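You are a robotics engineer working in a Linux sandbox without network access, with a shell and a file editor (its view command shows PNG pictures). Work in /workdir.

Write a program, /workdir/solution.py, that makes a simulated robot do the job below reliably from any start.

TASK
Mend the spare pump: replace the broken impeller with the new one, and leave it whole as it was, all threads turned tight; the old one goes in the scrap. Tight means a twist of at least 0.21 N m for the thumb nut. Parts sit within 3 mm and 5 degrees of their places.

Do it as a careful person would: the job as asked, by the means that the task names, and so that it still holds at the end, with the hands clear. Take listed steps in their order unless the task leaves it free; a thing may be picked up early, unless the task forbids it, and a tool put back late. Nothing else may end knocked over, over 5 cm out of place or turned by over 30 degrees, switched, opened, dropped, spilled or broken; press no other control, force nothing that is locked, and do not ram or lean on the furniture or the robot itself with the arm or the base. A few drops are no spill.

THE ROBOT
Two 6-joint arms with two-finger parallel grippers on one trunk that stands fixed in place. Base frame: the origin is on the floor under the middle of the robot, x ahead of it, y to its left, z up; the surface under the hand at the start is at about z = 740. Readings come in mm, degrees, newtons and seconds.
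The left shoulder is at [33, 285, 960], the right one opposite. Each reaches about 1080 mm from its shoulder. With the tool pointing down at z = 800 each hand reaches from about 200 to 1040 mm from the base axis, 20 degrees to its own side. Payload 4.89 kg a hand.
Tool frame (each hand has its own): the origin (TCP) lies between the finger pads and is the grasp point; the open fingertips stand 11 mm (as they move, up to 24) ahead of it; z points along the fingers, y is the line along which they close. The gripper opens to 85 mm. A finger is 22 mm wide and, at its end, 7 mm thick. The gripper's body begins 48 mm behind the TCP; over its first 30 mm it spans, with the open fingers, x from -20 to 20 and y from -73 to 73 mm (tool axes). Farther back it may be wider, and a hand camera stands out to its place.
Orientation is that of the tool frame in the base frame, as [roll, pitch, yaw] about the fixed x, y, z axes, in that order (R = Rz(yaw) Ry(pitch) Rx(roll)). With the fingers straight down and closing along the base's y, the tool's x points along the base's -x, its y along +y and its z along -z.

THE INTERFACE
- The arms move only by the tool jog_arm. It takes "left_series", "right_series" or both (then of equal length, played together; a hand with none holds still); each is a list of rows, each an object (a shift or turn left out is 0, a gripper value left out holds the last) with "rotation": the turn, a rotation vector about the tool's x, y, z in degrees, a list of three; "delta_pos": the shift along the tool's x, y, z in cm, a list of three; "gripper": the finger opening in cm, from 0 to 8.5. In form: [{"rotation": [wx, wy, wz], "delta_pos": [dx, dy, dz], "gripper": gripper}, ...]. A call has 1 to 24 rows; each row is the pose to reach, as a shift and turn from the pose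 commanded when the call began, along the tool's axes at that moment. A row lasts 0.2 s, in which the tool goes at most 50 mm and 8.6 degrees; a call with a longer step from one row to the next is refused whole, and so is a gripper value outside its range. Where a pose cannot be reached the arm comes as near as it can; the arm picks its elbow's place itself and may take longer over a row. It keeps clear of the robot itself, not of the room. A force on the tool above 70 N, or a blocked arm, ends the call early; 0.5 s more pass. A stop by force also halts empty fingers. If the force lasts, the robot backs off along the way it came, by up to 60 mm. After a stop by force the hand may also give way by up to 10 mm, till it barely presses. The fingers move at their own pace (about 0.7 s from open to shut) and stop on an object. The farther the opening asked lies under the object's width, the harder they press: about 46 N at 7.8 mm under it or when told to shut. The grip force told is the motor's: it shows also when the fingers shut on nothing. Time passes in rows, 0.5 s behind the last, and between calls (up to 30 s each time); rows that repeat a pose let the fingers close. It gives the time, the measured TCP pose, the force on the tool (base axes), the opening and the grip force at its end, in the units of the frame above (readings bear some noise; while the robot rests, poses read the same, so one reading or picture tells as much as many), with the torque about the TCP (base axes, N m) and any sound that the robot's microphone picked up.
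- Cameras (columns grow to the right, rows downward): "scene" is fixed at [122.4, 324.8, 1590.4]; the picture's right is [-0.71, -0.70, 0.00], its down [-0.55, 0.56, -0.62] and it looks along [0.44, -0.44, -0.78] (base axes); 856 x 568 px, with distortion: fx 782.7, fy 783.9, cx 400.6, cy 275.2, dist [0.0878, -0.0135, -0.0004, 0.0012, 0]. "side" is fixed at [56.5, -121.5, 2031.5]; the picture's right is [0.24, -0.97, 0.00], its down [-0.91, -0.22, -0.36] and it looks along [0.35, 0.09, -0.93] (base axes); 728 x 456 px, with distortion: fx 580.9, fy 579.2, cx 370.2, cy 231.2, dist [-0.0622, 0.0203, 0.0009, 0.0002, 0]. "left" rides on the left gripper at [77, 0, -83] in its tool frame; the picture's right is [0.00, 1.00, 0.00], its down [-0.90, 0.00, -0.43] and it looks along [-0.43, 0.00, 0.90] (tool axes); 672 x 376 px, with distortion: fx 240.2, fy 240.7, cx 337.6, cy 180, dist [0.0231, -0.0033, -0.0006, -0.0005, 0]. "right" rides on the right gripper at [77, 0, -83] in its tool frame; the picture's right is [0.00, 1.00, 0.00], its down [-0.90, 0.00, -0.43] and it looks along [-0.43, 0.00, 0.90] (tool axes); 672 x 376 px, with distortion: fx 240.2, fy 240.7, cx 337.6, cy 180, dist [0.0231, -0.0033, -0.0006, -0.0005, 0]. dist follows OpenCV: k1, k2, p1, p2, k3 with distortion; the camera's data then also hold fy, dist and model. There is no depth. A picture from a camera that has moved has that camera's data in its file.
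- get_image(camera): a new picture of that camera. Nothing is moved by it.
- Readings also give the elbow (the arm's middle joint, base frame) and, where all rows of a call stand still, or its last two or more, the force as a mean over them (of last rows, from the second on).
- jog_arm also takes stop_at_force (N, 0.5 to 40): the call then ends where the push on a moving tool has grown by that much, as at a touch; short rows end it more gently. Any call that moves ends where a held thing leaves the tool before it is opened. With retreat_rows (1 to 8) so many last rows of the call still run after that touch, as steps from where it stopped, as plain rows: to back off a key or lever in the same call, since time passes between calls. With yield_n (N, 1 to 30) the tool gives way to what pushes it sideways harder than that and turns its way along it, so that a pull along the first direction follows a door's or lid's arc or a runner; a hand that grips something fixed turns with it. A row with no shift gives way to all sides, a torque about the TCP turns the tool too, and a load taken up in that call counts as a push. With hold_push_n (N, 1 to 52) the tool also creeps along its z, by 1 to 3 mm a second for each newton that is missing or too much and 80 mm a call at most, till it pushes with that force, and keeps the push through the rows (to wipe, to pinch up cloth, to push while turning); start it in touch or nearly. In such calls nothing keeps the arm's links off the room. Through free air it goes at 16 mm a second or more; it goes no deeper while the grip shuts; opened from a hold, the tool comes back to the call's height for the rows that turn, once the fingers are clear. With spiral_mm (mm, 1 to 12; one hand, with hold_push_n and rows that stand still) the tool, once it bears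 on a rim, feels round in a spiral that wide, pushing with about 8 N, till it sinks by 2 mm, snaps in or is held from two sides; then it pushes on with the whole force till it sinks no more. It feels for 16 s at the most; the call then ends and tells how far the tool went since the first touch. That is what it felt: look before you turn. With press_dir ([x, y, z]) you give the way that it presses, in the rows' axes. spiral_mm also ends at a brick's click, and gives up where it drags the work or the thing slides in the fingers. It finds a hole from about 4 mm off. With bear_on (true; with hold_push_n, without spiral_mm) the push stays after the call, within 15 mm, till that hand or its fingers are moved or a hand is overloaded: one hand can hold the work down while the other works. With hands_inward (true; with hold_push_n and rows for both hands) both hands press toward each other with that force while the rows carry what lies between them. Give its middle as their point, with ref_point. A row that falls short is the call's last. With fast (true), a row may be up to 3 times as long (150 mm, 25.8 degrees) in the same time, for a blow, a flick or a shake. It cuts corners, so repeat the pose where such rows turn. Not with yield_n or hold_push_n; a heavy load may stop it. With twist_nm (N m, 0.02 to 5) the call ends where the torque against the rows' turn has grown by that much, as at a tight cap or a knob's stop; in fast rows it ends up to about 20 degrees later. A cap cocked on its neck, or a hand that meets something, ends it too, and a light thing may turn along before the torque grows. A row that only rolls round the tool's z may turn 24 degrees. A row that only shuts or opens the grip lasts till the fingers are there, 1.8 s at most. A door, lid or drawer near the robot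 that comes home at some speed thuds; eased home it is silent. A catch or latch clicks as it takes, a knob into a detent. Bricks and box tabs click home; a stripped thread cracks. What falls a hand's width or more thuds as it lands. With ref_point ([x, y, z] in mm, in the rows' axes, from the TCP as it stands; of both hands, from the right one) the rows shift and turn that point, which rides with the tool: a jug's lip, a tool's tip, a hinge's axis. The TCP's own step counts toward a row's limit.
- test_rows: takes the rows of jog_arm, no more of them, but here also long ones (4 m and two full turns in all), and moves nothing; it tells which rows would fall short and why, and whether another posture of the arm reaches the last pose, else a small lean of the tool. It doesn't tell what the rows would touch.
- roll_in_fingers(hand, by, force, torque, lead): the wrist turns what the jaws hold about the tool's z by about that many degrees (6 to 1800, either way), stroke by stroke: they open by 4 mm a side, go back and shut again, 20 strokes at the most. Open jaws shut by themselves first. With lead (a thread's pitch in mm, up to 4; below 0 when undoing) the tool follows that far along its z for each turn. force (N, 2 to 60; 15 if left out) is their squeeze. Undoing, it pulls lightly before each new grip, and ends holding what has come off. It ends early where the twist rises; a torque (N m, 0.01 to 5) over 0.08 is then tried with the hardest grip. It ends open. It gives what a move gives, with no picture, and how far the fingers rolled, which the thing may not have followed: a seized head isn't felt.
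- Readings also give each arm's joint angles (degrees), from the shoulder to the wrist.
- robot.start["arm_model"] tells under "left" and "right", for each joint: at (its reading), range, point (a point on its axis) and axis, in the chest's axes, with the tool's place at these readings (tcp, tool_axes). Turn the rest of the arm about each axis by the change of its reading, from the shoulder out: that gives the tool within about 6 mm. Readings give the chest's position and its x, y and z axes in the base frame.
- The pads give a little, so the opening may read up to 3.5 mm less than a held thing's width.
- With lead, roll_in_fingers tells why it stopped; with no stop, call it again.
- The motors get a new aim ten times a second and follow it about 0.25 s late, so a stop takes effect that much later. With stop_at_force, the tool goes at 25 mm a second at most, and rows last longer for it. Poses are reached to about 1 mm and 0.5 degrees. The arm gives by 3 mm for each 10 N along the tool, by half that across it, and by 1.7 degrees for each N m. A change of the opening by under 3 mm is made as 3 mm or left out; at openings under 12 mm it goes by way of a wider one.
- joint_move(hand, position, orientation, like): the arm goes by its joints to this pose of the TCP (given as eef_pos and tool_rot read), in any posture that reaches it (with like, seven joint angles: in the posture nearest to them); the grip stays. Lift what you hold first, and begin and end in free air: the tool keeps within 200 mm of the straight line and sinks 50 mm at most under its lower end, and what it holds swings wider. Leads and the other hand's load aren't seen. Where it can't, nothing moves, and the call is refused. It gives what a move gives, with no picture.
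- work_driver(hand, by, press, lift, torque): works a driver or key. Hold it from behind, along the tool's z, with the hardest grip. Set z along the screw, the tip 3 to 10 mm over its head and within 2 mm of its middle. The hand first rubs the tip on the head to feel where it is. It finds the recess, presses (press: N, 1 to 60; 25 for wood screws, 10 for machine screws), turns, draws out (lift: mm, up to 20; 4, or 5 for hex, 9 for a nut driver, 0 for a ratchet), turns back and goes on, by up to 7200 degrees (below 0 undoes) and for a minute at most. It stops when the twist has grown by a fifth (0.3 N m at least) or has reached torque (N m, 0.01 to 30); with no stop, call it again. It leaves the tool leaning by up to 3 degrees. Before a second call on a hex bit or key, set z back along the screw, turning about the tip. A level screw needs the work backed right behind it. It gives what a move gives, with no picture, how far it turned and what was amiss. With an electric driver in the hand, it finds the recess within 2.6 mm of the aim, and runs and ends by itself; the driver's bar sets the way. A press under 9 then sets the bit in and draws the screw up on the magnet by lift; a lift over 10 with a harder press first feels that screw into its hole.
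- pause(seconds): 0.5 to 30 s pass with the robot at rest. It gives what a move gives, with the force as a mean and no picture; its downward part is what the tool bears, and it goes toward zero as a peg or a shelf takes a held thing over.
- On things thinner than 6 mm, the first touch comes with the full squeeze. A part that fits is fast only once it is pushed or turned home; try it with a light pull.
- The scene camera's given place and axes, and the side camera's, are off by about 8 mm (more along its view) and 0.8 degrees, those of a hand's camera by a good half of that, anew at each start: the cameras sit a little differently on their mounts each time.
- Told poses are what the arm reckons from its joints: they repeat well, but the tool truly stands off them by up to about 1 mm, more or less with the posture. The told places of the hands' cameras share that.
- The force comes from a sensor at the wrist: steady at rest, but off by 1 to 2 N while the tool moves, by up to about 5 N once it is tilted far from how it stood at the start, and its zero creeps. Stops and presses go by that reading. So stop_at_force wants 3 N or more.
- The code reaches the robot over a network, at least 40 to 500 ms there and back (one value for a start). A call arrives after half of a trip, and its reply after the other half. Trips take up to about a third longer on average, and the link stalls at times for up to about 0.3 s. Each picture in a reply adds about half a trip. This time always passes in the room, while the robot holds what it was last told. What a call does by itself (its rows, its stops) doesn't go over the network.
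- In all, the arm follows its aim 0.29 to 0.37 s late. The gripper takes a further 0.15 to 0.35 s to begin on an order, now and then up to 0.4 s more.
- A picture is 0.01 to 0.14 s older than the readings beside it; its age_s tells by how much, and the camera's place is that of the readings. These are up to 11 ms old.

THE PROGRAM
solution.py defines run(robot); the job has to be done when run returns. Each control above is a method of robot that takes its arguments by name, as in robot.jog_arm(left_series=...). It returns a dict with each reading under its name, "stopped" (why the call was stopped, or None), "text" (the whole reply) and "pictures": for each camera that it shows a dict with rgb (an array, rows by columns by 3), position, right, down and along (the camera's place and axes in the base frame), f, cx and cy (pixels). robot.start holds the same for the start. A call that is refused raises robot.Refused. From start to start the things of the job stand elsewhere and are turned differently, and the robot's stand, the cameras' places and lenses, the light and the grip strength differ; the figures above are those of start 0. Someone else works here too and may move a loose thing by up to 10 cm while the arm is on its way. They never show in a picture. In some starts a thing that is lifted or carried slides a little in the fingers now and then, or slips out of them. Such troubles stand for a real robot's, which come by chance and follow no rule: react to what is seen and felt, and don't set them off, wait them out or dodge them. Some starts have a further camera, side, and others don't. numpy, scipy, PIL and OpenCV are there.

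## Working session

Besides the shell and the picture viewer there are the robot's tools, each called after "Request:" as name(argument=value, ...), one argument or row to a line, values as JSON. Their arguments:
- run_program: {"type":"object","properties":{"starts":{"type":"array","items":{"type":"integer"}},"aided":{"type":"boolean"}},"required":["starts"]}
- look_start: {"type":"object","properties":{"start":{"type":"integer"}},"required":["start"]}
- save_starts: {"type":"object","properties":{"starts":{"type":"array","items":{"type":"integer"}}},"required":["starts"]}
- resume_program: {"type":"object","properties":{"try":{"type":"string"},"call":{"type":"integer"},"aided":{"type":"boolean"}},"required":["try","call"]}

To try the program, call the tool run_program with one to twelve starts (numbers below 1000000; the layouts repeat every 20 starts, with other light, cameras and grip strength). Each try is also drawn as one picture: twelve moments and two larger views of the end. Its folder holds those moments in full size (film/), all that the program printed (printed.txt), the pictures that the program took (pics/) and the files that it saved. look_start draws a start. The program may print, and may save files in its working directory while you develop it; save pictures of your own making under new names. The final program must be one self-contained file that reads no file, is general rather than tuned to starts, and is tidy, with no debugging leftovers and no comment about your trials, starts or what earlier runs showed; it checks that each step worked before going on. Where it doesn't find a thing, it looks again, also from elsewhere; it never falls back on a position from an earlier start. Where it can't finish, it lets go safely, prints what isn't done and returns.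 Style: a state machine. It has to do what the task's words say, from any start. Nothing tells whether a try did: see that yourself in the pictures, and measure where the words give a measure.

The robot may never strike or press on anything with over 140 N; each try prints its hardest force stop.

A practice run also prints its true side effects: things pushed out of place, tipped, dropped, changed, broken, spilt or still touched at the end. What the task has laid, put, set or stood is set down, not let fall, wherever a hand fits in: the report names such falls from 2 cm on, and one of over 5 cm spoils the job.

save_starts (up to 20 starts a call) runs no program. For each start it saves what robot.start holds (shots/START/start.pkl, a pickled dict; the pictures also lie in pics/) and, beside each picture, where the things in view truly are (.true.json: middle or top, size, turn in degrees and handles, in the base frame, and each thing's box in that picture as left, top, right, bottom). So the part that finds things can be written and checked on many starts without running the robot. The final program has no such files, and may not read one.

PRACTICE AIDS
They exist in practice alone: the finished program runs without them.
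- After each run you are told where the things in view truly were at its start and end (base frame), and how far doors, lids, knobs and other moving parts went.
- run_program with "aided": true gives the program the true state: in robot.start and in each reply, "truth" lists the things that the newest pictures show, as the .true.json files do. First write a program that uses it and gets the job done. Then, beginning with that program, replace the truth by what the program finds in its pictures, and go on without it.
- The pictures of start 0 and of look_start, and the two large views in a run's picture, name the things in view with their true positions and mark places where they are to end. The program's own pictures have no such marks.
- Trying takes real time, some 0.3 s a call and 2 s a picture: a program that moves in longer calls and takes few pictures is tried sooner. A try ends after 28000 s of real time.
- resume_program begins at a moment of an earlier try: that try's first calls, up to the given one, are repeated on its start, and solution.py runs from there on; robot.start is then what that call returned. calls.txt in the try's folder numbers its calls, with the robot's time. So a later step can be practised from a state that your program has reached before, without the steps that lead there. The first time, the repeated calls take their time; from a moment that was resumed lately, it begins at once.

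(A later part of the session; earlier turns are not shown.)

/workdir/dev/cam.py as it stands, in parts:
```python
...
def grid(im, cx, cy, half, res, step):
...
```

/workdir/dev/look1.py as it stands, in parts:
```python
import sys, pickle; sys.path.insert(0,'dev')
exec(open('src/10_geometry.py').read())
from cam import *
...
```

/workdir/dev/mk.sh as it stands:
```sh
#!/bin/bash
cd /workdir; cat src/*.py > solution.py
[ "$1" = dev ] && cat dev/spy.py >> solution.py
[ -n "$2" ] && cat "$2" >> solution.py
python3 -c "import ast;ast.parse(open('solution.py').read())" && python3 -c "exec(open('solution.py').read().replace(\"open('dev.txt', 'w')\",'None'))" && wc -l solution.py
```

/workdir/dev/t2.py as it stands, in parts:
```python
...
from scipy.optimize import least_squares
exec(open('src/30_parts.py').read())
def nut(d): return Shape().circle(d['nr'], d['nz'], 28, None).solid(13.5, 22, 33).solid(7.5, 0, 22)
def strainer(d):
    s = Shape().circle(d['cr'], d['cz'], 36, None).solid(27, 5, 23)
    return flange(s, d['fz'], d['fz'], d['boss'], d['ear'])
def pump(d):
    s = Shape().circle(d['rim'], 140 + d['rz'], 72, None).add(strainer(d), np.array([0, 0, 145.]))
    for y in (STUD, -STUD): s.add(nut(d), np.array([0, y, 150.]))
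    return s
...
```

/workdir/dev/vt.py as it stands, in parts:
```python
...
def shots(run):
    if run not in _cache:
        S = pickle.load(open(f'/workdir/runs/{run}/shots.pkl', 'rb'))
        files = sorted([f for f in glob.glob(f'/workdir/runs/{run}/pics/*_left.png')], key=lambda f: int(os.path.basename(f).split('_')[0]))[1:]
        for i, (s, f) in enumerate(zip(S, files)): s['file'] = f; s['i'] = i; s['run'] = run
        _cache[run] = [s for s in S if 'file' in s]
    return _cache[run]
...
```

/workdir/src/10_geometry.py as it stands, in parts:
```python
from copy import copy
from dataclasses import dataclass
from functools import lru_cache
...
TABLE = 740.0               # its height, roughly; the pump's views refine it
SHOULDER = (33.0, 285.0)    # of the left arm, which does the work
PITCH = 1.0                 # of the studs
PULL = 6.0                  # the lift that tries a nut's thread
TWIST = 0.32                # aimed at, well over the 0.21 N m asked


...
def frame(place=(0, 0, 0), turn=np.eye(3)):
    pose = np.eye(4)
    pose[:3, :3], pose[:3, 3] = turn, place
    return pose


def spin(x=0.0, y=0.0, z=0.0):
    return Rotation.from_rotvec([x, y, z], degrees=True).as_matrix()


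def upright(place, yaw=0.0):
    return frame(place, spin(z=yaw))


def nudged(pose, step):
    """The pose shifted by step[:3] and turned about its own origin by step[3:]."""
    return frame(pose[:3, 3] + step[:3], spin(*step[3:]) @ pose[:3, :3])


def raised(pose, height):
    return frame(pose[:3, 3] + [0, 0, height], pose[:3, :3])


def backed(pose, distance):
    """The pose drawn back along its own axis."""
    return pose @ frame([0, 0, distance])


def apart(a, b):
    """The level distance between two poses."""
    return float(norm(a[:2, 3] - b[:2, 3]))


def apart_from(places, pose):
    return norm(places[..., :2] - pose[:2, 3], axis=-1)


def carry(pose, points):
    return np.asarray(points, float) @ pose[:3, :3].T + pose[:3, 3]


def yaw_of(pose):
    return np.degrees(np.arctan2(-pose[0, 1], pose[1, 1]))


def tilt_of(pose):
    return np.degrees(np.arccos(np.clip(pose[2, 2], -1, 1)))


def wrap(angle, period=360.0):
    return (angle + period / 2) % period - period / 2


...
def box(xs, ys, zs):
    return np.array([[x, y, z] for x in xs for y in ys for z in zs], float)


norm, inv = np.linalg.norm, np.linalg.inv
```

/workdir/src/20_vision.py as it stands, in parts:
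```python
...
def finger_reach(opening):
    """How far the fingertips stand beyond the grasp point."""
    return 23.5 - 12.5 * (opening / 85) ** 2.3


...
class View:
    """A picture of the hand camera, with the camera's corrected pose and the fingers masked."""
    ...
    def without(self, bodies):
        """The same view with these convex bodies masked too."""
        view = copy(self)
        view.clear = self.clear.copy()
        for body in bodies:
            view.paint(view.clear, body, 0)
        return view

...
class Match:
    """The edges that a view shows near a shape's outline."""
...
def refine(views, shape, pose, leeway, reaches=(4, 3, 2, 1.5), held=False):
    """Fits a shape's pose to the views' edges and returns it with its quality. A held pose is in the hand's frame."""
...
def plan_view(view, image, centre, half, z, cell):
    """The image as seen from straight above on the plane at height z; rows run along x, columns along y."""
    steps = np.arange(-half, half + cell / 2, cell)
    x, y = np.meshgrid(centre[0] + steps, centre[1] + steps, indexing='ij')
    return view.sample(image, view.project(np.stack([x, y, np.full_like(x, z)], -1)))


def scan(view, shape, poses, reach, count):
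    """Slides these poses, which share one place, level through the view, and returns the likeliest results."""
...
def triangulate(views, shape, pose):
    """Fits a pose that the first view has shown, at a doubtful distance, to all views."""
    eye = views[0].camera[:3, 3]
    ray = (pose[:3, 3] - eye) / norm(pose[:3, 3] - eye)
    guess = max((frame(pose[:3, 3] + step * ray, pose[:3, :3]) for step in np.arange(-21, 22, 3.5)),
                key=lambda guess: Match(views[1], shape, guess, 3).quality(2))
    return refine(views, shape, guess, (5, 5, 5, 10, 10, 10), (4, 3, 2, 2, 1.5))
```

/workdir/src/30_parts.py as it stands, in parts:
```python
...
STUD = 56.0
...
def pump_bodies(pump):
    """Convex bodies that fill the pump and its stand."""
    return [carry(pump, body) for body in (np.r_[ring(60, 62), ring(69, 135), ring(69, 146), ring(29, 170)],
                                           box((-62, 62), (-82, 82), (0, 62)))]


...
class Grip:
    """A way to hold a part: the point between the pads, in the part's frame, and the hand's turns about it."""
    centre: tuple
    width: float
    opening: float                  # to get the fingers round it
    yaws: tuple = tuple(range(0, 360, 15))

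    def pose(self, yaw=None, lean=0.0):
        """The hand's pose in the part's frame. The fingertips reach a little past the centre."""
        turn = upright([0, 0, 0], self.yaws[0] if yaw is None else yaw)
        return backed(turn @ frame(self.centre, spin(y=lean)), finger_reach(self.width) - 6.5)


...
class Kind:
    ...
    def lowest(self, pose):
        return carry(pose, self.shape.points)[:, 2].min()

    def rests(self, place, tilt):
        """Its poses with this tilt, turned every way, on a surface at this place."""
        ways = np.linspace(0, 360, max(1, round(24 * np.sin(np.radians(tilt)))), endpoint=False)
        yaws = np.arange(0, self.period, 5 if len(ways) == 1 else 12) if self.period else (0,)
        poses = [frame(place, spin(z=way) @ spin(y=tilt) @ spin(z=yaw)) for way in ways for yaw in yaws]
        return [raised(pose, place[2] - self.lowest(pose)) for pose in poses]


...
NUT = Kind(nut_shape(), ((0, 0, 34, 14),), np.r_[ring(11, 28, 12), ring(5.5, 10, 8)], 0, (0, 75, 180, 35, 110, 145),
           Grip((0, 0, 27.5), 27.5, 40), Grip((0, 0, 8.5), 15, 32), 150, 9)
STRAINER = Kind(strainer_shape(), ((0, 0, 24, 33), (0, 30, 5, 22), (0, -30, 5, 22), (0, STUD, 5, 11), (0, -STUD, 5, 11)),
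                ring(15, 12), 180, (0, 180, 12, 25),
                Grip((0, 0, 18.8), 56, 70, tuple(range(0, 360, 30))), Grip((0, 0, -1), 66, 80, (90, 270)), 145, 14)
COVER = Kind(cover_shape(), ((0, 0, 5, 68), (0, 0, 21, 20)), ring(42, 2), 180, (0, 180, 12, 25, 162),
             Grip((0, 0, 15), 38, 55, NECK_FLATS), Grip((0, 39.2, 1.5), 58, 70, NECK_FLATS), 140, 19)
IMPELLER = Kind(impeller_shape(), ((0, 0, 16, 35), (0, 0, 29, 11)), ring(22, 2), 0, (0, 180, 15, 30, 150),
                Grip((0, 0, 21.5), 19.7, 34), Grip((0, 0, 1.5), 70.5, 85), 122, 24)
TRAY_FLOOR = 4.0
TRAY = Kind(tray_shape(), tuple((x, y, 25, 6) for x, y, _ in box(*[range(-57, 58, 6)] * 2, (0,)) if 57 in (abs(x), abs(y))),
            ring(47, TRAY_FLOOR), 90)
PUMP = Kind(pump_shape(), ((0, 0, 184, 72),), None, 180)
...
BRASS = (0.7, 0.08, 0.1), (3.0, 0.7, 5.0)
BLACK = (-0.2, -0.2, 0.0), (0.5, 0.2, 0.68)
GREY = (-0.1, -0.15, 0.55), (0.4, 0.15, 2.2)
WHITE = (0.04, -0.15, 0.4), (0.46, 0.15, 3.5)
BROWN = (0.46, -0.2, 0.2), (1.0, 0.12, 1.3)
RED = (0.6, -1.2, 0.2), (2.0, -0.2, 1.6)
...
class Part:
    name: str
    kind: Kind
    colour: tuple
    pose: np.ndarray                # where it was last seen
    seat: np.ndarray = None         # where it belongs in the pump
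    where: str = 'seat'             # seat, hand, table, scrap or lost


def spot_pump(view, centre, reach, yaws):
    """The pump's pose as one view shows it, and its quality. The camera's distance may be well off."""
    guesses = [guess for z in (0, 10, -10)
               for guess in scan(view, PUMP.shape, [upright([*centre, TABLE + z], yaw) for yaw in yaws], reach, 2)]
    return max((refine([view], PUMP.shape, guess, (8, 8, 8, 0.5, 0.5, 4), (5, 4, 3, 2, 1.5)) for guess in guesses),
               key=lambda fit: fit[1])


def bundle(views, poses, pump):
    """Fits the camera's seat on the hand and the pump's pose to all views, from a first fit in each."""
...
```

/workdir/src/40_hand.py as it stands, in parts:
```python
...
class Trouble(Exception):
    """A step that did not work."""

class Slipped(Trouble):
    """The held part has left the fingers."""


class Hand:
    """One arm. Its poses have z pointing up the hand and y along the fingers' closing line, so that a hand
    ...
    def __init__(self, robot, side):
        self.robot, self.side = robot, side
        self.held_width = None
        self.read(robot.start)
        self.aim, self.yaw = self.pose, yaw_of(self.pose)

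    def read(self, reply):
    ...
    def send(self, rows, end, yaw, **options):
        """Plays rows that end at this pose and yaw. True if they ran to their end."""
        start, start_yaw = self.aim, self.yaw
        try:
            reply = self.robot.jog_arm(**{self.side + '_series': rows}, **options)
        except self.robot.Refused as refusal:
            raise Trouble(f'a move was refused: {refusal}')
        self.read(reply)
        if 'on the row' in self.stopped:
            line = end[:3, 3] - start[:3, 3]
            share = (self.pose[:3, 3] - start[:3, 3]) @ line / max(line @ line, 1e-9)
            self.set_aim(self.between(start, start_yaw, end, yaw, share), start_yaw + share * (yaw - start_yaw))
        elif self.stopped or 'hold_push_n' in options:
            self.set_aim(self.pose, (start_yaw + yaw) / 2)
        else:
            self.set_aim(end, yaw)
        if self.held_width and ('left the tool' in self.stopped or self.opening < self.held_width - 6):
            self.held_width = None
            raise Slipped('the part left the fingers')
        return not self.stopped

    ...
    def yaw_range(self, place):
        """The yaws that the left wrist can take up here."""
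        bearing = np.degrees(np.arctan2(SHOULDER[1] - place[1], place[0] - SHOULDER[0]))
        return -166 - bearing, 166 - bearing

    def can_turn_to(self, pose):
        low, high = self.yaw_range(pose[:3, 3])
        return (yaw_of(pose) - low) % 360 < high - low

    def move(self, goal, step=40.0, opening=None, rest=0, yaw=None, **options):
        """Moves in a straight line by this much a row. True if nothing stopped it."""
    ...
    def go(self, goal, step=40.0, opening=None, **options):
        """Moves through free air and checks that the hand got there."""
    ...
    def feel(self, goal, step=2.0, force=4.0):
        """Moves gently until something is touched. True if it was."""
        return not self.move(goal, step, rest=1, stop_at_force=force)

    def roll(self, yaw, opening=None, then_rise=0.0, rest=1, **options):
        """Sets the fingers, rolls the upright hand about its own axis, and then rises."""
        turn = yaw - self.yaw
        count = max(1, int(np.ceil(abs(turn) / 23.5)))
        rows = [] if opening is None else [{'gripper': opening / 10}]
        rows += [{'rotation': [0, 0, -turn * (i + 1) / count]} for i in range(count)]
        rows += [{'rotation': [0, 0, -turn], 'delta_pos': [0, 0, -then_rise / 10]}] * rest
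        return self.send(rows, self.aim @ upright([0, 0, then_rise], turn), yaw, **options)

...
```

```bash
cd /workdir && python3 - <<'E'
import re
def sub(path, old, new, count=1):
    s = open(path).read(); assert old in s, (path, old); open(path, 'w').write(s.replace(old, new, count))
g = 'src/10_geometry.py'
sub(g, "from copy import copy\n", "from contextlib import suppress\nfrom copy import copy\n")
sub(g, "SHOULDER = (33.0, 285.0)    # of the left arm, which does the work\n", "SHOULDER = (33.0, 285.0)    # the left one; the right one is opposite\n")
sub(g, "TWIST = 0.32                # aimed at, well over the 0.21 N m asked\n", "TWIST = 0.34                # aimed at, well over the 0.21 N m asked\nPATIENCE = 14               # looks for the part and setbacks allowed in one job\n")
sub(g, "def apart_from(places, pose):\n    return norm(places[..., :2] - pose[:2, 3], axis=-1)\n\n\n", "")
v = 'src/20_vision.py'
sub(v, "key=lambda guess: Match(views[1], shape, guess, 3).quality(2))", "key=lambda guess: sum(Match(view, shape, guess, 3).quality(2) for view in views[1:]))")
p = 'src/30_parts.py'
sub(p, "    opening: float                  # to get the fingers round it\n    yaws: tuple = tuple(range(0, 360, 15))\n", "    yaws: tuple = tuple(range(0, 360, 15))\n\n    @property\n    def opening(self):\n        return min(self.width + 14, 85)\n")
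for a, b in (("27.5, 40)", "27.5)"), ("Grip((0, 0, 8.5), 15, 32)", "Grip((0, 0, 7), 15)"), ("56, 70, tuple", "56, tuple"), ("66, 80, (90", "66, (90"), ("38, 55, NECK", "38, NECK"), ("58, 70, NECK", "58, NECK"), ("19.7, 34)", "19.7)"), ("70.5, 85)", "70.5)")):
    sub(p, a, b)
sub(p, "    where: str = 'seat'             # seat, hand, table, scrap or lost", "    where: str = 'seat'             # seat, hand, loose or lost")
h = 'src/40_hand.py'
sub(h, """        self.robot, self.side = robot, side
        self.held_width = None
""", """        self.robot, self.side = robot, side
        sign = 1 if side == 'left' else -1
        self.shoulder, self.home = (SHOULDER[0], sign * SHOULDER[1]), upright([380, sign * 520, TABLE + 380])
        self.held_width = None
""")
sub(h, """        \"\"\"The yaws that the left wrist can take up here.\"\"\"
        bearing = np.degrees(np.arctan2(SHOULDER[1] - place[1], place[0] - SHOULDER[0]))
        return -166 - bearing, 166 - bearing
""", """        \"\"\"The yaws that the wrist can take up here.\"\"\"
        heading = np.degrees(np.arctan2(place[1] - self.shoulder[1], place[0] - self.shoulder[0]))
        return heading - 166, heading + 166
""")
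sub(h, """class Slipped(Trouble):
    \"\"\"The held part has left the fingers.\"\"\"


""", "")
sub(h, "raise Slipped('the part left the fingers')", "raise Trouble('the part left the fingers')")
s = open(h).read()
s = s[:s.index("    def roll(self")] + '''    def roll(self, yaw, opening=None, press=0.0, rise=0.0, rest=1, **options):
        """Sets the fingers, rolls the upright hand about its own axis, pressed down so far, and then rises."""
        turn = yaw - self.yaw
        count = max(1, int(np.ceil(abs(turn) / 23.5)))
        rows = [] if opening is None else [{'gripper': opening / 10}]
        rows += [{'delta_pos': [0, 0, press / 10]}] if press else []
        rows += [{'rotation': [0, 0, -turn * (i + 1) / count], 'delta_pos': [0, 0, press / 10]} for i in range(count)]
        rows += [{'rotation': [0, 0, -turn], 'delta_pos': [0, 0, (press - rise) / 10]}] * rest
        return self.send(rows, self.aim @ upright([0, 0, rise - press], turn), yaw, **options)

    def set_fingers(self, opening):
        self.held_width = None
        self.send([{'gripper': opening / 10}], self.aim, self.yaw)

    def take(self, width):
        """Shuts the fingers. True if they hold something this wide; else they are opened again."""
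        self.set_fingers(0)
        if abs(self.opening - width) > 3:
            self.release()
            return False
        self.held_width = self.opening
        return True

    def release(self):
        self.set_fingers(min(self.opening + 14, 85))

    def park(self):
        """Draws the open hand back and takes it to its own side."""
        if apart(self.aim, self.home) > 5:
            self.go(backed(self.aim, 70), 15)
            self.go(raised(self.aim, max(self.home[2, 3] - self.aim[2, 3], 0)))
            self.go(self.home)
'''
open(h, 'w').write(s)
E
cat > src/50_table.py <<'E'


# ---------------------------------------------------------------- room on the table

def chroma(rgb):
    logs = np.log(np.asarray(rgb, np.float32) + 4)
    return np.stack([logs[..., 0] - logs[..., 2], logs[..., 1] - (logs[..., 0] + logs[..., 2]) / 2], -1)


class TableMap:
    """Where the table round the pump is bare. Its colour is the one that prevails on the pump's near side."""

    HALF, CELL = 400.0, 4.0

    def __init__(self, views, pump, colour=None):
        self.centre, self.colour = pump[:3, 3], colour
        steps = np.arange(-self.HALF, self.HALF + 1, self.CELL)
        x, y = np.meshgrid(steps, steps, indexing='ij')
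        self.places = np.dstack([x, y, 0 * x]) + self.centre
        near = (x < 40) & (np.hypot(x, y) > 120) & (np.hypot(x, y) < 200)
        bare = np.zeros(x.shape, bool)
        for view in views:
            seen = plan_view(view, view.clear, self.centre, self.HALF, self.centre[2], self.CELL) > 0.99
            top = plan_view(view, cv2.blur(view.rgb, (3, 3)), self.centre, self.HALF, self.centre[2], self.CELL)
            if self.colour is None:
                self.colour = np.median(top[near & seen], 0)
            shade = top.sum(2) / self.colour.sum()
            bare |= seen & (norm(chroma(top) - chroma(self.colour), axis=2) < 0.14) & (shade > 0.4) & (shade < 1.9)
        bare = cv2.medianBlur(bare.astype(np.uint8), 3)
        labels = cv2.connectedComponents(bare, connectivity=4)[1]
        bare = (labels == np.bincount(labels[near & (bare > 0)], minlength=2).argmax()).astype(np.uint8)
        extent = cv2.fillConvexPoly(bare.copy(), cv2.convexHull(cv2.findNonZero(bare)), 1)
        leaflet = cv2.morphologyEx((1 - bare) * (x > 110), cv2.MORPH_OPEN,
                                   cv2.getStructuringElement(cv2.MORPH_ELLIPSE, (25, 25)))
        self.room, self.inland = self.distances(bare), self.distances(extent)
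        self.before_leaflet = self.distances(1 - leaflet) - self.distances(leaflet)

    def distances(self, free):
        return cv2.distanceTransform(np.pad(free, 1), cv2.DIST_L2, 5)[1:-1, 1:-1] * self.CELL

    def at(self, grid, places):
        cells = np.round((places[..., :2] - self.centre[:2] + self.HALF) / self.CELL).astype(int)
        cells = np.clip(cells, 0, len(grid) - 1)
        return grid[cells[..., 0], cells[..., 1]]

    def tint(self, colours):
        """The warmth, greenness and brightness of these colours against the table's, glare left out."""
        matt = colours[colours.max(1) < 245]
        colour = np.median(matt if len(matt) > 2 else colours, 0)
        return np.r_[chroma(colour) - chroma(self.colour), colour.sum() / self.colour.sum()]

    def hand_room(self, pose, opening, columns, shifts=np.zeros((1, 3))):
        """The gap round the hand at this pose, for each shift of it. The leaflet leans back by 30 degrees."""
        half = opening / 2
        balls = [(0, 0, z, 46) for z in (95, 140, 190, 240)] + [(-82, 0, 92, 26), (-55, 0, 110, 22)]
        for side in (1, -1):
            balls += [(0, side * (half + 2), 9 - finger_reach(opening), 9), (0, side * (half + 8), 15, 14),
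                      (0, side * (38 + 0.17 * opening), 55, 22)]
        balls = np.array(balls, float)
        centres, radii = carry(pose, balls[:, :3]) + shifts[:, None], balls[:, 3]
        heights = centres[..., 2] - self.centre[2]
        leaflet = 0.87 * self.at(self.before_leaflet, centres) + 0.5 * heights - radii
        return np.min([gaps(centres, radii, columns), leaflet.min(-1), (heights - radii)[:, :6].min(-1)], 0)


def columns_of(kind, pose):
    """Columns (x, y, top, radius) that cover a thing."""
    if tilt_of(pose) < 10:
        return [(*carry(pose, column[:3]), column[3]) for column in kind.columns]
    points = carry(pose, kind.shape.points)
    middle = (points.max(0) + points.min(0))[:2] / 2
    return [(*middle, points[:, 2].max(), norm(points[:, :2] - middle, axis=1).max())]


def pump_columns(pump):
    """Columns that cover the pump's casing, studs and outlet, its stand and the stand's brackets."""
    columns = [(0, 0, 130, 71), (0, STUD, 162, 4), (0, -STUD, 162, 4), (75, -25, 140, 18), (95, -25, 140, 18)]
    columns += [(x, y, 62, 14) for x, y, _ in box(np.linspace(-51, 51, 6), np.linspace(-71, 71, 8), (0,))]
    columns += [(0, 96, 12, 15), (0, -96, 12, 15)]
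    return [(*carry(pump, column[:3]), column[3]) for column in columns]


def gaps(centres, radii, columns):
    """The least gap between balls (along the last axis but one of centres) and columns."""
    least = np.inf
    for x, y, top, radius in columns:
        level, above = np.hypot(centres[..., 0] - x, centres[..., 1] - y) - radius, centres[..., 2] - top
        least = np.minimum(least, np.where((level > 0) & (above > 0), np.hypot(level, above), np.maximum(level, above)))
    return (least - radii).min(-1)
E
cat > src/60_job.py <<'E'


# ---------------------------------------------------------------- the job

class Mender:
    """The state machine. Each state is a method that returns the next one.

    A job takes one part to one goal: the table, the scrap, its seat in the pump, or tight."""

    def __init__(self, robot):
        self.robot = robot
        self.left, self.right = Hand(robot, 'left'), Hand(robot, 'right')
        self.hand = self.left
        self.mount = np.eye(4)              # the left camera's pose against its told one
        self.pump = self.table = self.tray = None
        self.parts, self.jobs, self.blocked = [], [], []
        self.part = self.goal = None
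        self.grip = self.way = None         # how the part is to be taken, and the hand's pose in its frame
        self.hold = None                    # the held part's pose in the hand's frame
        self.effort = 0
        self.random = np.random.default_rng(0)

    def run(self):
        state = self.find_pump
        while state:
            try:
                state = state() if self.effort <= PATIENCE else self.give_up()
            except Trouble as trouble:
                print(f'Setback: {trouble}.')
                self.effort += 1
                state = self.recover

    # ------------------------------------------------------------ seeing

    def look(self):
        picture = self.robot.get_image(camera='left')['pictures']['left']
        return View(picture, self.left.pose, self.left.opening, self.mount)

    def look_from(self, x, y, height, yaw=0.0, pitch=0.0):
        """A picture from this place, counted from the pump's foot."""
        place = self.pump[:3, 3] + [np.clip(x, -150, 170), np.clip(y, -320, 320), height]
        self.travel(frame(place, spin(z=yaw) @ spin(y=-pitch)))
        return self.look()

    def map_table(self):
        views = [self.look_from(-70, -20, 340), self.look_from(-70, 170, 340)]
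        self.table = TableMap(views, self.pump, self.table and self.table.colour)

    def in_tray(self, pose):
        return np.abs((inv(self.tray.pose) @ pose)[:2, 3]).max() < 50

    def ground(self, part, pose):
        """The height of the table or of the tray's floor under the part."""
        return self.pump[2, 3] + (TRAY_FLOOR if part is not self.tray and self.in_tray(pose) else 0)

    def masked(self, view, height):
        """The view without what the pump may hide of a thing that lies at this height."""
        return view.without([body for body in pump_bodies(self.pump) if body[:, 2].max() > height + 15 and
                             height < self.pump[2, 3] + 100])

    def could_be(self, part, view, pose):
        """Whether the thing at this pose is in view, has the part's colour and is not its twin."""
        if any(other is not part and other.kind is part.kind and other.where != 'hand'
               and norm(other.pose[:3, 3] - pose[:3, 3]) < 12 for other in self.parts):
            return False
        colours = view.colours(carry(pose, part.kind.core))
        if len(colours) < 4 or Match(view, part.kind.shape, pose, 2).share < 0.4:
            return False
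        tint = self.table.tint(colours)
        return np.all(tint > part.colour[0]) and np.all(tint < part.colour[1])

    def sightings(self, part, view, centre, reach, level, tilts):
        """The poses at which the view may show the part lying on this level, each with its quality."""
        kind, height = part.kind, self.pump[2, 3] + level
        view, found = self.masked(view, height), []
        for tilt in tilts:
            leeway = (4, 4, 4 if level else 1, 4, 4, 6) if level or tilt else (4, 4, 0.5, 0, 0, 6)
            for guess in scan(view, kind.shape, kind.rests([*centre, height], tilt), reach, 3):
                pose, quality = refine([view], kind.shape, guess, leeway)
                if quality > 0.42 and self.could_be(part, view, pose):
                    found.append((pose, quality))
        return sorted(found, key=lambda fit: -fit[1])

    def examine(self, part, view, pose):
        """Takes two more pictures of a doubtful sighting, and fits its pose to all three."""
        kind, (x, y) = part.kind, pose[:2, 3] - self.pump[:2, 3]
        views = [view] + [self.look_from(x + 60, y + side, 250) for side in (75, -75)]
        views = [self.masked(view, kind.lowest(pose)) for view in views]
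        views = [view for view in views if Match(view, kind.shape, pose, 2).share > 0.4]
        if len(views) < 2:
            return pose, 0.0
        pose, quality = triangulate(views, kind.shape, pose)
        return pose, quality * (kind.lowest(pose) > self.pump[2, 3] - 5)

    def search(self, part):
        """Looks for a thing, first where it was and then all round the pump and on it."""
        kind, last = part.kind, part.pose[:2, 3] - self.pump[:2, 3]
        places = sorted(box((-140, 0, 130), (-200, 0, 190), (0,))[:, :2], key=lambda place: norm(place - last))
        fits = []
        for place in [last] + places:
            view, centre = self.look_from(place[0] + 40, place[1], 250), self.pump[:2, 3] + place
            found = self.sightings(part, view, centre, 140, 0, (0,))
            if found and (found[0][1] > 0.66 or part is self.tray):
                fits.append(found[0])
                break
            found += self.sightings(part, view, centre, 140, 0, kind.tilts[1:])
            if part.where == 'lost' and norm(place) < 160:
                for level in (62, 124, 146, 166):
                    found += self.sightings(part, view, self.pump[:2, 3], 85, level, kind.tilts)
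            tried = []
            for pose, _ in sorted(found, key=lambda fit: -fit[1]):
                if len(tried) < 3 and not any(fit[1] > 0.62 for fit in fits) and all(
                        apart(pose, other) > 10 or pose[:3, 2] @ other[:3, 2] < 0.8 for other in tried):
                    tried.append(pose)
                    fits.append(self.examine(part, view, pose))
            if any(fit[1] > 0.62 for fit in fits):
                break
        pose, quality = max(fits, key=lambda fit: fit[1], default=(None, 0))
        if quality < 0.45:
            part.where = 'lost'
            raise Trouble(f'the {part.name} is not to be seen')
        self.settle(part, pose)

    def settle(self, part, pose):
        """Notes where a part was seen. It is stood straight if it nearly is, and keeps its turn if it can."""
        kind, ground, part.where = part.kind, self.ground(part, pose), 'loose'
        yaw = yaw_of(part.pose) + (wrap(yaw_of(pose) - yaw_of(part.pose), kind.period) if kind.period else 0)
        if tilt_of(pose) < 8 and abs(pose[2, 3] - ground) < 6:
            pose = upright([*pose[:2, 3], ground], yaw)
        elif (part.seat is not None and tilt_of(pose) < 5 and apart(pose, part.seat) < 3
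              and abs(wrap(yaw - yaw_of(part.seat), 180)) < (4 if kind.period else 180)):
            pose, part.where = raised(part.seat, max(pose[2, 3] - part.seat[2, 3], 0)), 'seat'
        elif not kind.period:
            pose = frame(pose[:3, 3], spin(z=np.degrees(np.arctan2(pose[1, 2], pose[0, 2]))) @ spin(y=tilt_of(pose)))
        part.pose = pose

    def confirm(self):
        """Checks from close by that the part lies where it is thought to, and measures its pose more finely."""
        part, view = self.part, self.look()
        leeway = (3, 3, 0.3, 0, 0, 4 * bool(part.kind.period)) if tilt_of(part.pose) < 1 else (3, 3, 0.3, 2, 2, 3)
        pose, quality = max((refine([view], part.kind.shape, nudged(part.pose, np.array([x, y, 0, 0, 0, 0])), leeway)
                             for x, y in ((0, 0), (3, 0), (-3, 0), (0, 3), (0, -3))), key=lambda fit: fit[1])
        if quality < 0.4:
            raise Trouble(f'the {part.name} is not where it was')
        part.pose = pose

    def gauge(self):
        """Measures how the part lies in the left hand's fingers. True if it was seen there."""
        kind, view = self.part.kind, self.look()
        leeway = (3, 1, 3, 1, 3, 6 if kind.period else 0)
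        best = refine([view], kind.shape, self.hold, leeway, held=True)
        for step in [(x, 0, z, 0, pitch, yaw) for x, z in ((0, 0), (0, -4), (3, 0), (-3, 0)) for pitch in (0, 9, -9)
                     for yaw in ((0, 8, -8) if kind.period else (0,))][1:]:
            other = refine([view], kind.shape, nudged(self.hold, np.array(step, float)), leeway, held=True)
            if other[1] > best[1] + 0.03:
                best = other
        if best[1] < 0.35:
            return False
        self.hold = best[0]
        return True

    def height_off_seat(self, part):
        """How far above its seat the part is seen to lie, or None if it is not seen there."""
        view = self.look()
        fits = [refine([view], part.kind.shape, raised(part.seat, z), (1, 1, 4, 0, 0, 1 if part.kind.period else 0))
                for z in np.arange(0, part.kind.entry + 2, 4)]
        pose, quality = max(fits, key=lambda fit: fit[1])
        return pose[2, 3] - part.seat[2, 3] if quality > 0.35 and apart(pose, part.seat) < 3 else None

    # ------------------------------------------------------------ planning and moving

    def obstacles(self):
        things = [self.tray] + [part for part in self.parts if part is not self.part]
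        return pump_columns(self.pump) + [column for thing in things for column in columns_of(thing.kind, thing.pose)]

    def merit(self, pose, opening, columns):
        """How well the hand can get to this pose: it wants room, to point down and to have its camera near."""
        room = self.table.hand_room(pose, opening, columns, np.outer([0, 36], pose[:3, 2])).min()
        merit = min(room, 18) + 2 * min(room - 3, 0) - 0.04 * abs(yaw_of(pose)) - 0.2 * tilt_of(pose)
        return merit - 200 * (not self.hand.can_turn_to(pose)) + self.random.uniform(0, max(self.effort - 3, 0))

    def plan_grasp(self):
        """Chooses how to take the part as it lies: along its axis if that goes, else leaning or by its foot."""
        part, kind, columns, plans = self.part, self.part.kind, self.obstacles(), []
        for grip, leans in ((kind.grip, (0, 14, -14, 28, -28, 42, -42)), (kind.back_grip, range(-80, -200, -10))):
            for yaw, lean in ((yaw, lean) for yaw in grip.yaws for lean in leans):
                way = grip.pose(yaw, lean)
                pose = part.pose @ way
                if tilt_of(pose) > 43 or abs(pose[2, 1]) > (0.45 if lean in (0, -180) else 0.15):
                    continue
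                half = grip.width / 2 + 5
                tips = carry(pose, box((-11, 11), (-half, half), (-finger_reach(grip.width),)))
                short = max(self.ground(part, part.pose) + 1.5 - tips[:, 2].min(), 0) / pose[2, 2]
                cost = 3 * short + (30 if grip is kind.back_grip else 16 + 0.1 * abs(lean) if lean else 0)
                cost += 0.1 * abs(wrap(yaw - grip.yaws[0], 180)) if kind.period else 0
                way = backed(way, min(short, 4))
                plans.append((self.merit(part.pose @ way, grip.opening, columns) - cost, grip, way))
        if not plans:
            raise Trouble(f'the {part.name} cannot be taken as it lies')
        _, self.grip, self.way = max(plans, key=lambda plan: plan[0])

    def choose_spot(self):
        """A free spot for the part that leaves room for the larger ones still to be laid out."""
        waiting = [self.part] + [part for part, goal in self.jobs[1:] if goal == 'table']
        columns, table, yaw = self.obstacles() + self.blocked, self.table, yaw_of(self.pump)
        places = table.places[::2, ::2][table.room[::2, ::2] > 20]
        places = places[(norm(places[:, :2], axis=1) > 265) & (norm(places - self.pump[:3, 3], axis=1) < 300)]
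        offset = places - self.pump[:3, 3]
        for part in sorted(waiting, key=lambda part: -part.kind.radius):
            kind, circles = part.kind, np.array(part.kind.columns, float)
            centres = places[:, None] + carry(upright([0, 0, 0], yaw), circles[:, :3])
            radii = np.maximum(circles[:, 3], 28 if kind is NUT else 0)
            free = (table.at(table.room, centres) - radii).min(-1)
            free = np.minimum(free, gaps(centres, radii, [(x, y, 2000, radius) for x, y, _, radius in columns]))
            room = table.hand_room(upright([0, 0, 0], yaw) @ kind.grip.pose(), kind.grip.opening, columns, places)
            merit = np.minimum(free, 28) + np.minimum(room, 18) + 0.12 * np.minimum(table.at(table.inland, places), 100)
            merit -= 0.04 * norm(offset, axis=1) + 0.2 * np.maximum(offset[:, 0] - 30, 0)
            merit -= 0.3 * np.maximum(-offset[:, 1] - 90, 0)
            usable = (free > 2) & (room > 4)
            if usable.any():
                spot = upright(places[usable][merit[usable].argmax()], yaw)
                if part is self.part:
                    return spot
                columns = columns + columns_of(kind, spot)
        raise Trouble(f'there is no room for the {self.part.name}')

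    def carried(self):
        """The held part's pose."""
        return self.hand.pose @ self.hold

    def level_hold(self):
        """The hold, without a tilt so small that it is likely an error of measure."""
        return self.hold if tilt_of(self.hold) > 3.5 else upright(self.hold[:3, 3], yaw_of(self.hold))

    def safe_height(self, goal):
        """The height at which the hand and its load pass over the pump on their way to this pose."""
        drop = 30 if self.hold is None else max(pose[2, 3] - self.part.kind.lowest(pose @ self.hold)
                                                for pose in (self.hand.aim, goal))
        return self.pump[2, 3] + PUMP.height + 15 + max(drop, 30)

    def rise(self, level):
        if self.hand.aim[2, 3] < level - 2:
            self.hand.go(raised(self.hand.aim, level - self.hand.aim[2, 3]), 45 if self.hold is None else 22)

    def travel(self, goal, opening=None):
        """Goes up, across and, ready to stop at a touch, down to a pose."""
        hand, step, level = self.hand, 45 if self.hold is None else 22, self.safe_height(goal)
        if apart(hand.aim, goal) > 10 or abs(wrap(yaw_of(goal) - hand.yaw)) > 15 or hand.aim[:3, 2] @ goal[:3, 2] < 0.98:
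            self.rise(level)
            if goal[2, 3] < level:
                hand.go(raised(goal, level - goal[2, 3]), step, opening)
        guard = {'stop_at_force': 8} if goal[2, 3] < min(level, hand.aim[2, 3]) - 1 else {}
        hand.go(goal, step, opening, **guard)

    def let_go(self):
        self.hold = None
        self.hand.release()
        self.hand.go(backed(self.hand.aim, 32), 11)

    def work_with(self, hand):
        self.hand = hand
        (self.right if hand is self.left else self.left).park()

    # ------------------------------------------------------------ states: getting ready

    def find_pump(self):
        self.work_with(self.left)
        for x, y in ((470, 20), (470, 220), (670, 20), (380, -150), (670, 220)):
            self.hand.go(upright([x + 10 * self.effort, y, TABLE + 420]), opening=85)
            pose, quality = spot_pump(self.look(), (x, y), 170, np.arange(0, 180, 5))
            if quality > 0.45:
                self.pump = upright([*pose[:2, 3], TABLE], wrap(yaw_of(pose), 180))
                return self.calibrate
        raise Trouble('the pump is not to be seen')

    def calibrate(self):
        """Finds the pump's pose and the camera's seat on the hand together, from views all round the pump."""
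        views, poses, self.mount = [], [], np.eye(4)
        for place in ((0, 0, 330, 0), (-60, 0, 240, 0, 25), (0, 0, 245, 85), (0, 0, 245, -160), (0, 0, 245, -80),
                      (0, 0, 245, 0)):
            view = self.look_from(*place)
            pose, quality = spot_pump(view, self.pump[:2, 3], 30, yaw_of(self.pump) + np.array([0, 3, -3]))
            if quality > 0.4:
                views.append(view)
                poses.append(pose)
        if len(views) < 4:
            raise Trouble('the pump was not seen well enough')
        self.mount, self.pump = bundle(views, poses, self.pump)
        if np.median([Match(view, PUMP.shape, self.pump, 2).quality() for view in views]) < 0.4:
            raise Trouble('the views of the pump disagree')
        return self.survey

    def survey(self):
        """Finds the new impeller and the scrap tray, and lists the jobs."""
        def seated(name, kind, colour, y=0.0):
            seat = self.pump @ frame([0, y, kind.seat])
            return Part(name, kind, colour, seat, seat)
        nuts = [seated('left thumb nut', NUT, BRASS, STUD), seated('right thumb nut', NUT, BRASS, -STUD)]
        stack = nuts + [seated('strainer', STRAINER, BLACK), seated('cover', COVER, GREY)]
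        old = seated('broken impeller', IMPELLER, BROWN)
        new = Part('new impeller', IMPELLER, WHITE, upright(self.pump[:3, 3] + [0, 170, 0]), old.seat, 'loose')
        self.tray = Part('scrap tray', TRAY, RED, upright(self.pump[:3, 3] + [0, -170, 0]), None, 'loose')
        self.parts = stack + [old, new]
        self.map_table()
        self.search(new)
        self.search(self.tray)
        self.jobs = [(part, 'table') for part in stack] + [(old, 'scrap'), (new, 'seat')]
        self.jobs += [(part, 'seat') for part in stack[::-1]] + [(nut, 'tight') for nut in nuts[::-1]] + [(old, 'scrap')]
        return self.next_job

    def next_job(self):
        if not self.jobs:
            return self.finish
        self.part, self.goal = self.jobs[0]
        self.effort = 0
        if self.goal == 'tight':
            return self.tighten
        return self.approach if self.part.where == 'seat' else self.locate

    def job_done(self):
        print(f'{self.part.name}: {self.goal}')
        self.jobs.pop(0)
        return self.next_job

    # ------------------------------------------------------------ states: taking a part

    def locate(self):
        """Finds the part, which may already be at its goal."""
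        part = self.part
        self.effort += 1
        self.work_with(self.left)
        if self.goal == 'scrap':
            self.search(self.tray)
        self.search(part)
        if part.kind.lowest(part.pose) < self.pump[2, 3] + 12:
            if self.goal == 'scrap' and self.in_tray(part.pose):
                return self.job_done
            if self.goal == 'table' and apart(part.pose, self.choose_spot()) < 25:
                return self.job_done
        return self.approach

    def approach(self):
        """Makes sure of a place to put the part, and hovers over it."""
        part = self.part
        if part.where == 'seat':
            self.grip, self.way = part.kind.grip, part.kind.grip.pose()
        else:
            self.plan_grasp()
        if self.goal == 'table' or tilt_of(self.way) > 10:
            self.map_table()
            self.choose_spot()
        self.travel(backed(part.pose @ self.way, 36), self.grip.opening)
        if part.where != 'seat':
            self.confirm()
        return self.grasp

    def grasp(self):
        hand, part = self.hand, self.part
        pose = part.pose @ self.way
        hand.go(backed(pose, 30), 10)
        if hand.feel(pose, 4, 5) and (inv(pose) @ hand.pose)[2, 3] > 2:
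            raise Trouble(f'the fingers met something over the {part.name}')
        if part.where == 'seat' and part.kind is NUT:
            return self.unscrew
        if not hand.take(self.grip.width):
            raise Trouble(f'the fingers did not close on the {part.name}')
        self.hold = inv(hand.pose) @ part.pose
        return self.lift

    def stroke(self):
        """The wrist's yaws at the ends of a stroke on the nut."""
        low, high = self.hand.yaw_range(self.part.seat[:3, 3])
        return max(low, -165), min(high, 115)

    def unscrew(self):
        """Turns the nut stroke by stroke, until a light pull shows that it is off its thread."""
        hand, part, grip = self.hand, self.part, self.grip
        low, high = self.stroke()
        for _ in range(16):
            hand.roll(low, grip.opening)
            slack = hand.force[2]
            hand.roll(high, grip.width - 8, rise=PULL, rest=3)
            if abs(hand.opening - grip.width) > 3:
                raise Trouble(f'the fingers did not close on the {part.name}')
            if hand.force[2] > slack - 5:
                hand.held_width, self.hold = hand.opening, inv(self.way)
                return self.lift
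            hand.move(raised(hand.aim, (high - low) / 360 * PITCH - PULL))
        raise Trouble(f'the {part.name} does not come off')

    def lift(self):
        """Draws the part straight up. Only an impeller on its shaft needs force for that."""
        hand, part, start = self.hand, self.part, self.hand.aim
        guard = {} if part.where == 'seat' and part.kind is IMPELLER else {'stop_at_force': 10}
        part.where = 'hand'
        if not hand.move(raised(start, part.kind.entry + 6), 3, rest=1, **guard):
            hand.feel(start, 3, 15)
            self.let_go()
            raise Trouble(f'the {part.name} is stuck')
        if self.grip is part.kind.back_grip:
            return self.hand_over
        if self.goal == 'table' or tilt_of(self.way) > 10:
            return self.lay_down
        return self.scrap if self.goal == 'scrap' else self.fit

    def hand_over(self):
        """Holds a toppled part level for the right hand, which takes it by its top and can stand it up."""
        left, right, part, grip = self.left, self.right, self.part, self.part.kind.grip
        meeting = upright([450, -130, self.pump[2, 3] + 370], -25)
        self.travel(meeting)
        slant = np.degrees(np.arctan2(self.hold[0, 2], self.hold[2, 2])) % 360
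        left.go(meeting @ frame(turn=spin(y=90 - slant)))
        self.gauge()
        pose = min((self.carried() @ grip.pose(yaw) for yaw in grip.yaws), key=lambda pose: pose[2, 0])
        right.go(backed(pose, 130), opening=grip.opening)
        right.go(backed(pose, 45), 20)
        if right.feel(pose, 3, 4) and (inv(pose) @ right.pose)[2, 3] > 3 or not right.take(grip.width):
            raise Trouble(f'the right hand did not get the {part.name}')
        self.hold = inv(right.pose) @ self.carried()
        left.release()
        self.work_with(right)
        right.go(upright(right.aim[:3, 3]))
        return self.lay_down

    # ------------------------------------------------------------ states: putting a part away

    def set_down(self, spot):
        """Stands the held part on this spot."""
        hand, part, columns = self.hand, self.part, self.obstacles()
        yaws = range(-180, 180, 15)
        if part.kind.period:
            yaw = yaw_of(self.carried())
            yaws = yaw + wrap(yaw_of(spot) - yaw, 180) + np.array([0, 180])
        spot = max((upright(spot[:3, 3], yaw) for yaw in yaws),
                   key=lambda spot: self.merit(spot @ inv(self.level_hold()), part.kind.grip.opening, columns))
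        self.travel(raised(spot @ inv(self.level_hold()), 45))
        if hand is self.left:
            self.gauge()
        pose = spot @ inv(self.level_hold())
        hand.go(raised(pose, 45))
        if hand.feel(raised(pose, 9), 5, 4) or not hand.feel(raised(pose, -10), 1.2, 3):
            self.blocked.append((*spot[:3, 3], 15))
            raise Trouble(f'the {part.name} cannot be stood here')
        part.pose, part.where = upright([*self.carried()[:2, 3], spot[2, 3]], yaw_of(spot)), 'loose'
        self.let_go()

    def lay_down(self):
        self.set_down(self.choose_spot())
        if self.goal != 'table' or self.hand is self.right:
            return self.locate
        self.confirm()
        return self.job_done

    def scrap(self):
        self.search(self.tray)
        self.set_down(raised(self.tray.pose, TRAY_FLOOR))
        return self.locate

    # ------------------------------------------------------------ states: putting a part into the pump

    def seat_pose(self):
        """The hand's pose with the held part in its seat."""
        part, hold = self.part, self.level_hold()
        if not part.kind.period:
            return upright(part.seat[:3, 3], yaw_of(hold)) @ inv(hold)
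        pose = part.seat @ inv(hold)
        return pose if self.hand.can_turn_to(pose) else part.seat @ upright([0, 0, 0], 180) @ inv(hold)

    def fit(self):
        """Puts the part on its studs or shaft; where it catches, it is measured anew and tried a little aside."""
        hand, part, kind = self.hand, self.part, self.part.kind
        self.travel(raised(self.seat_pose(), kind.entry + 16))
        for x, y in ((0, 0), (0, 0), (0.9, 0), (-0.9, 0), (0, 0.9), (0, -0.9), (1.8, 0), (-1.8, 0)):
            if not self.gauge():
                raise Trouble(f'the {part.name} is not seen in the fingers')
            pose = nudged(self.seat_pose(), np.array([x, y, 0, 0, 0, 0]))
            hand.go(raised(pose, kind.entry + 5), 8)
            if self.enter(pose):
                part.pose, part.where = raised(part.seat, self.carried()[2, 3] - part.seat[2, 3]), 'seat'
                if kind is NUT:
                    return self.screw_on
                self.let_go()
                return self.press_home if kind is IMPELLER else self.check_seat
            hand.go(raised(hand.aim, pose[2, 3] + kind.entry + 16 - hand.aim[2, 3]), 6)
        raise Trouble(f'the {part.name} does not go in')

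    def enter(self, pose):
        """Lowers the part toward this pose of the hand. True if it went on."""
        hand, kind = self.hand, self.part.kind

        def height():
            return self.carried()[2, 3] - self.part.seat[2, 3]
        if kind is IMPELLER:
            if hand.feel(raised(pose, kind.entry - 5), 1.2, 5) and height() > kind.entry - 3.5:
                return False
            hand.feel(raised(pose, -2), 3, 12)
            return height() < kind.entry - 3.5
        hand.feel(raised(pose, -4), 1.2, 4)
        return height() < (kind.entry - 1.2 if kind is NUT else 2)

    def press_home(self):
        """Pushes the impeller down its shaft with the shut fingertips."""
        hand, part = self.hand, self.part
        top = upright(part.seat[:3, 3] + [0, 0, IMPELLER.height + finger_reach(0)], hand.yaw)
        self.travel(raised(top, IMPELLER.entry + 8))
        hand.set_fingers(0)
        if not hand.feel(raised(top, -5), 2.5, 4):
            raise Trouble(f'the {part.name} is not on its shaft')
        hand.move(hand.aim, rest=11, hold_push_n=48)
        height = hand.pose[2, 3] - top[2, 3]
        hand.go(raised(hand.aim, 25), 8)
        if abs(height) > 2.5:
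            raise Trouble(f'the {part.name} does not go home')
        return self.check_seat

    def screw_on(self):
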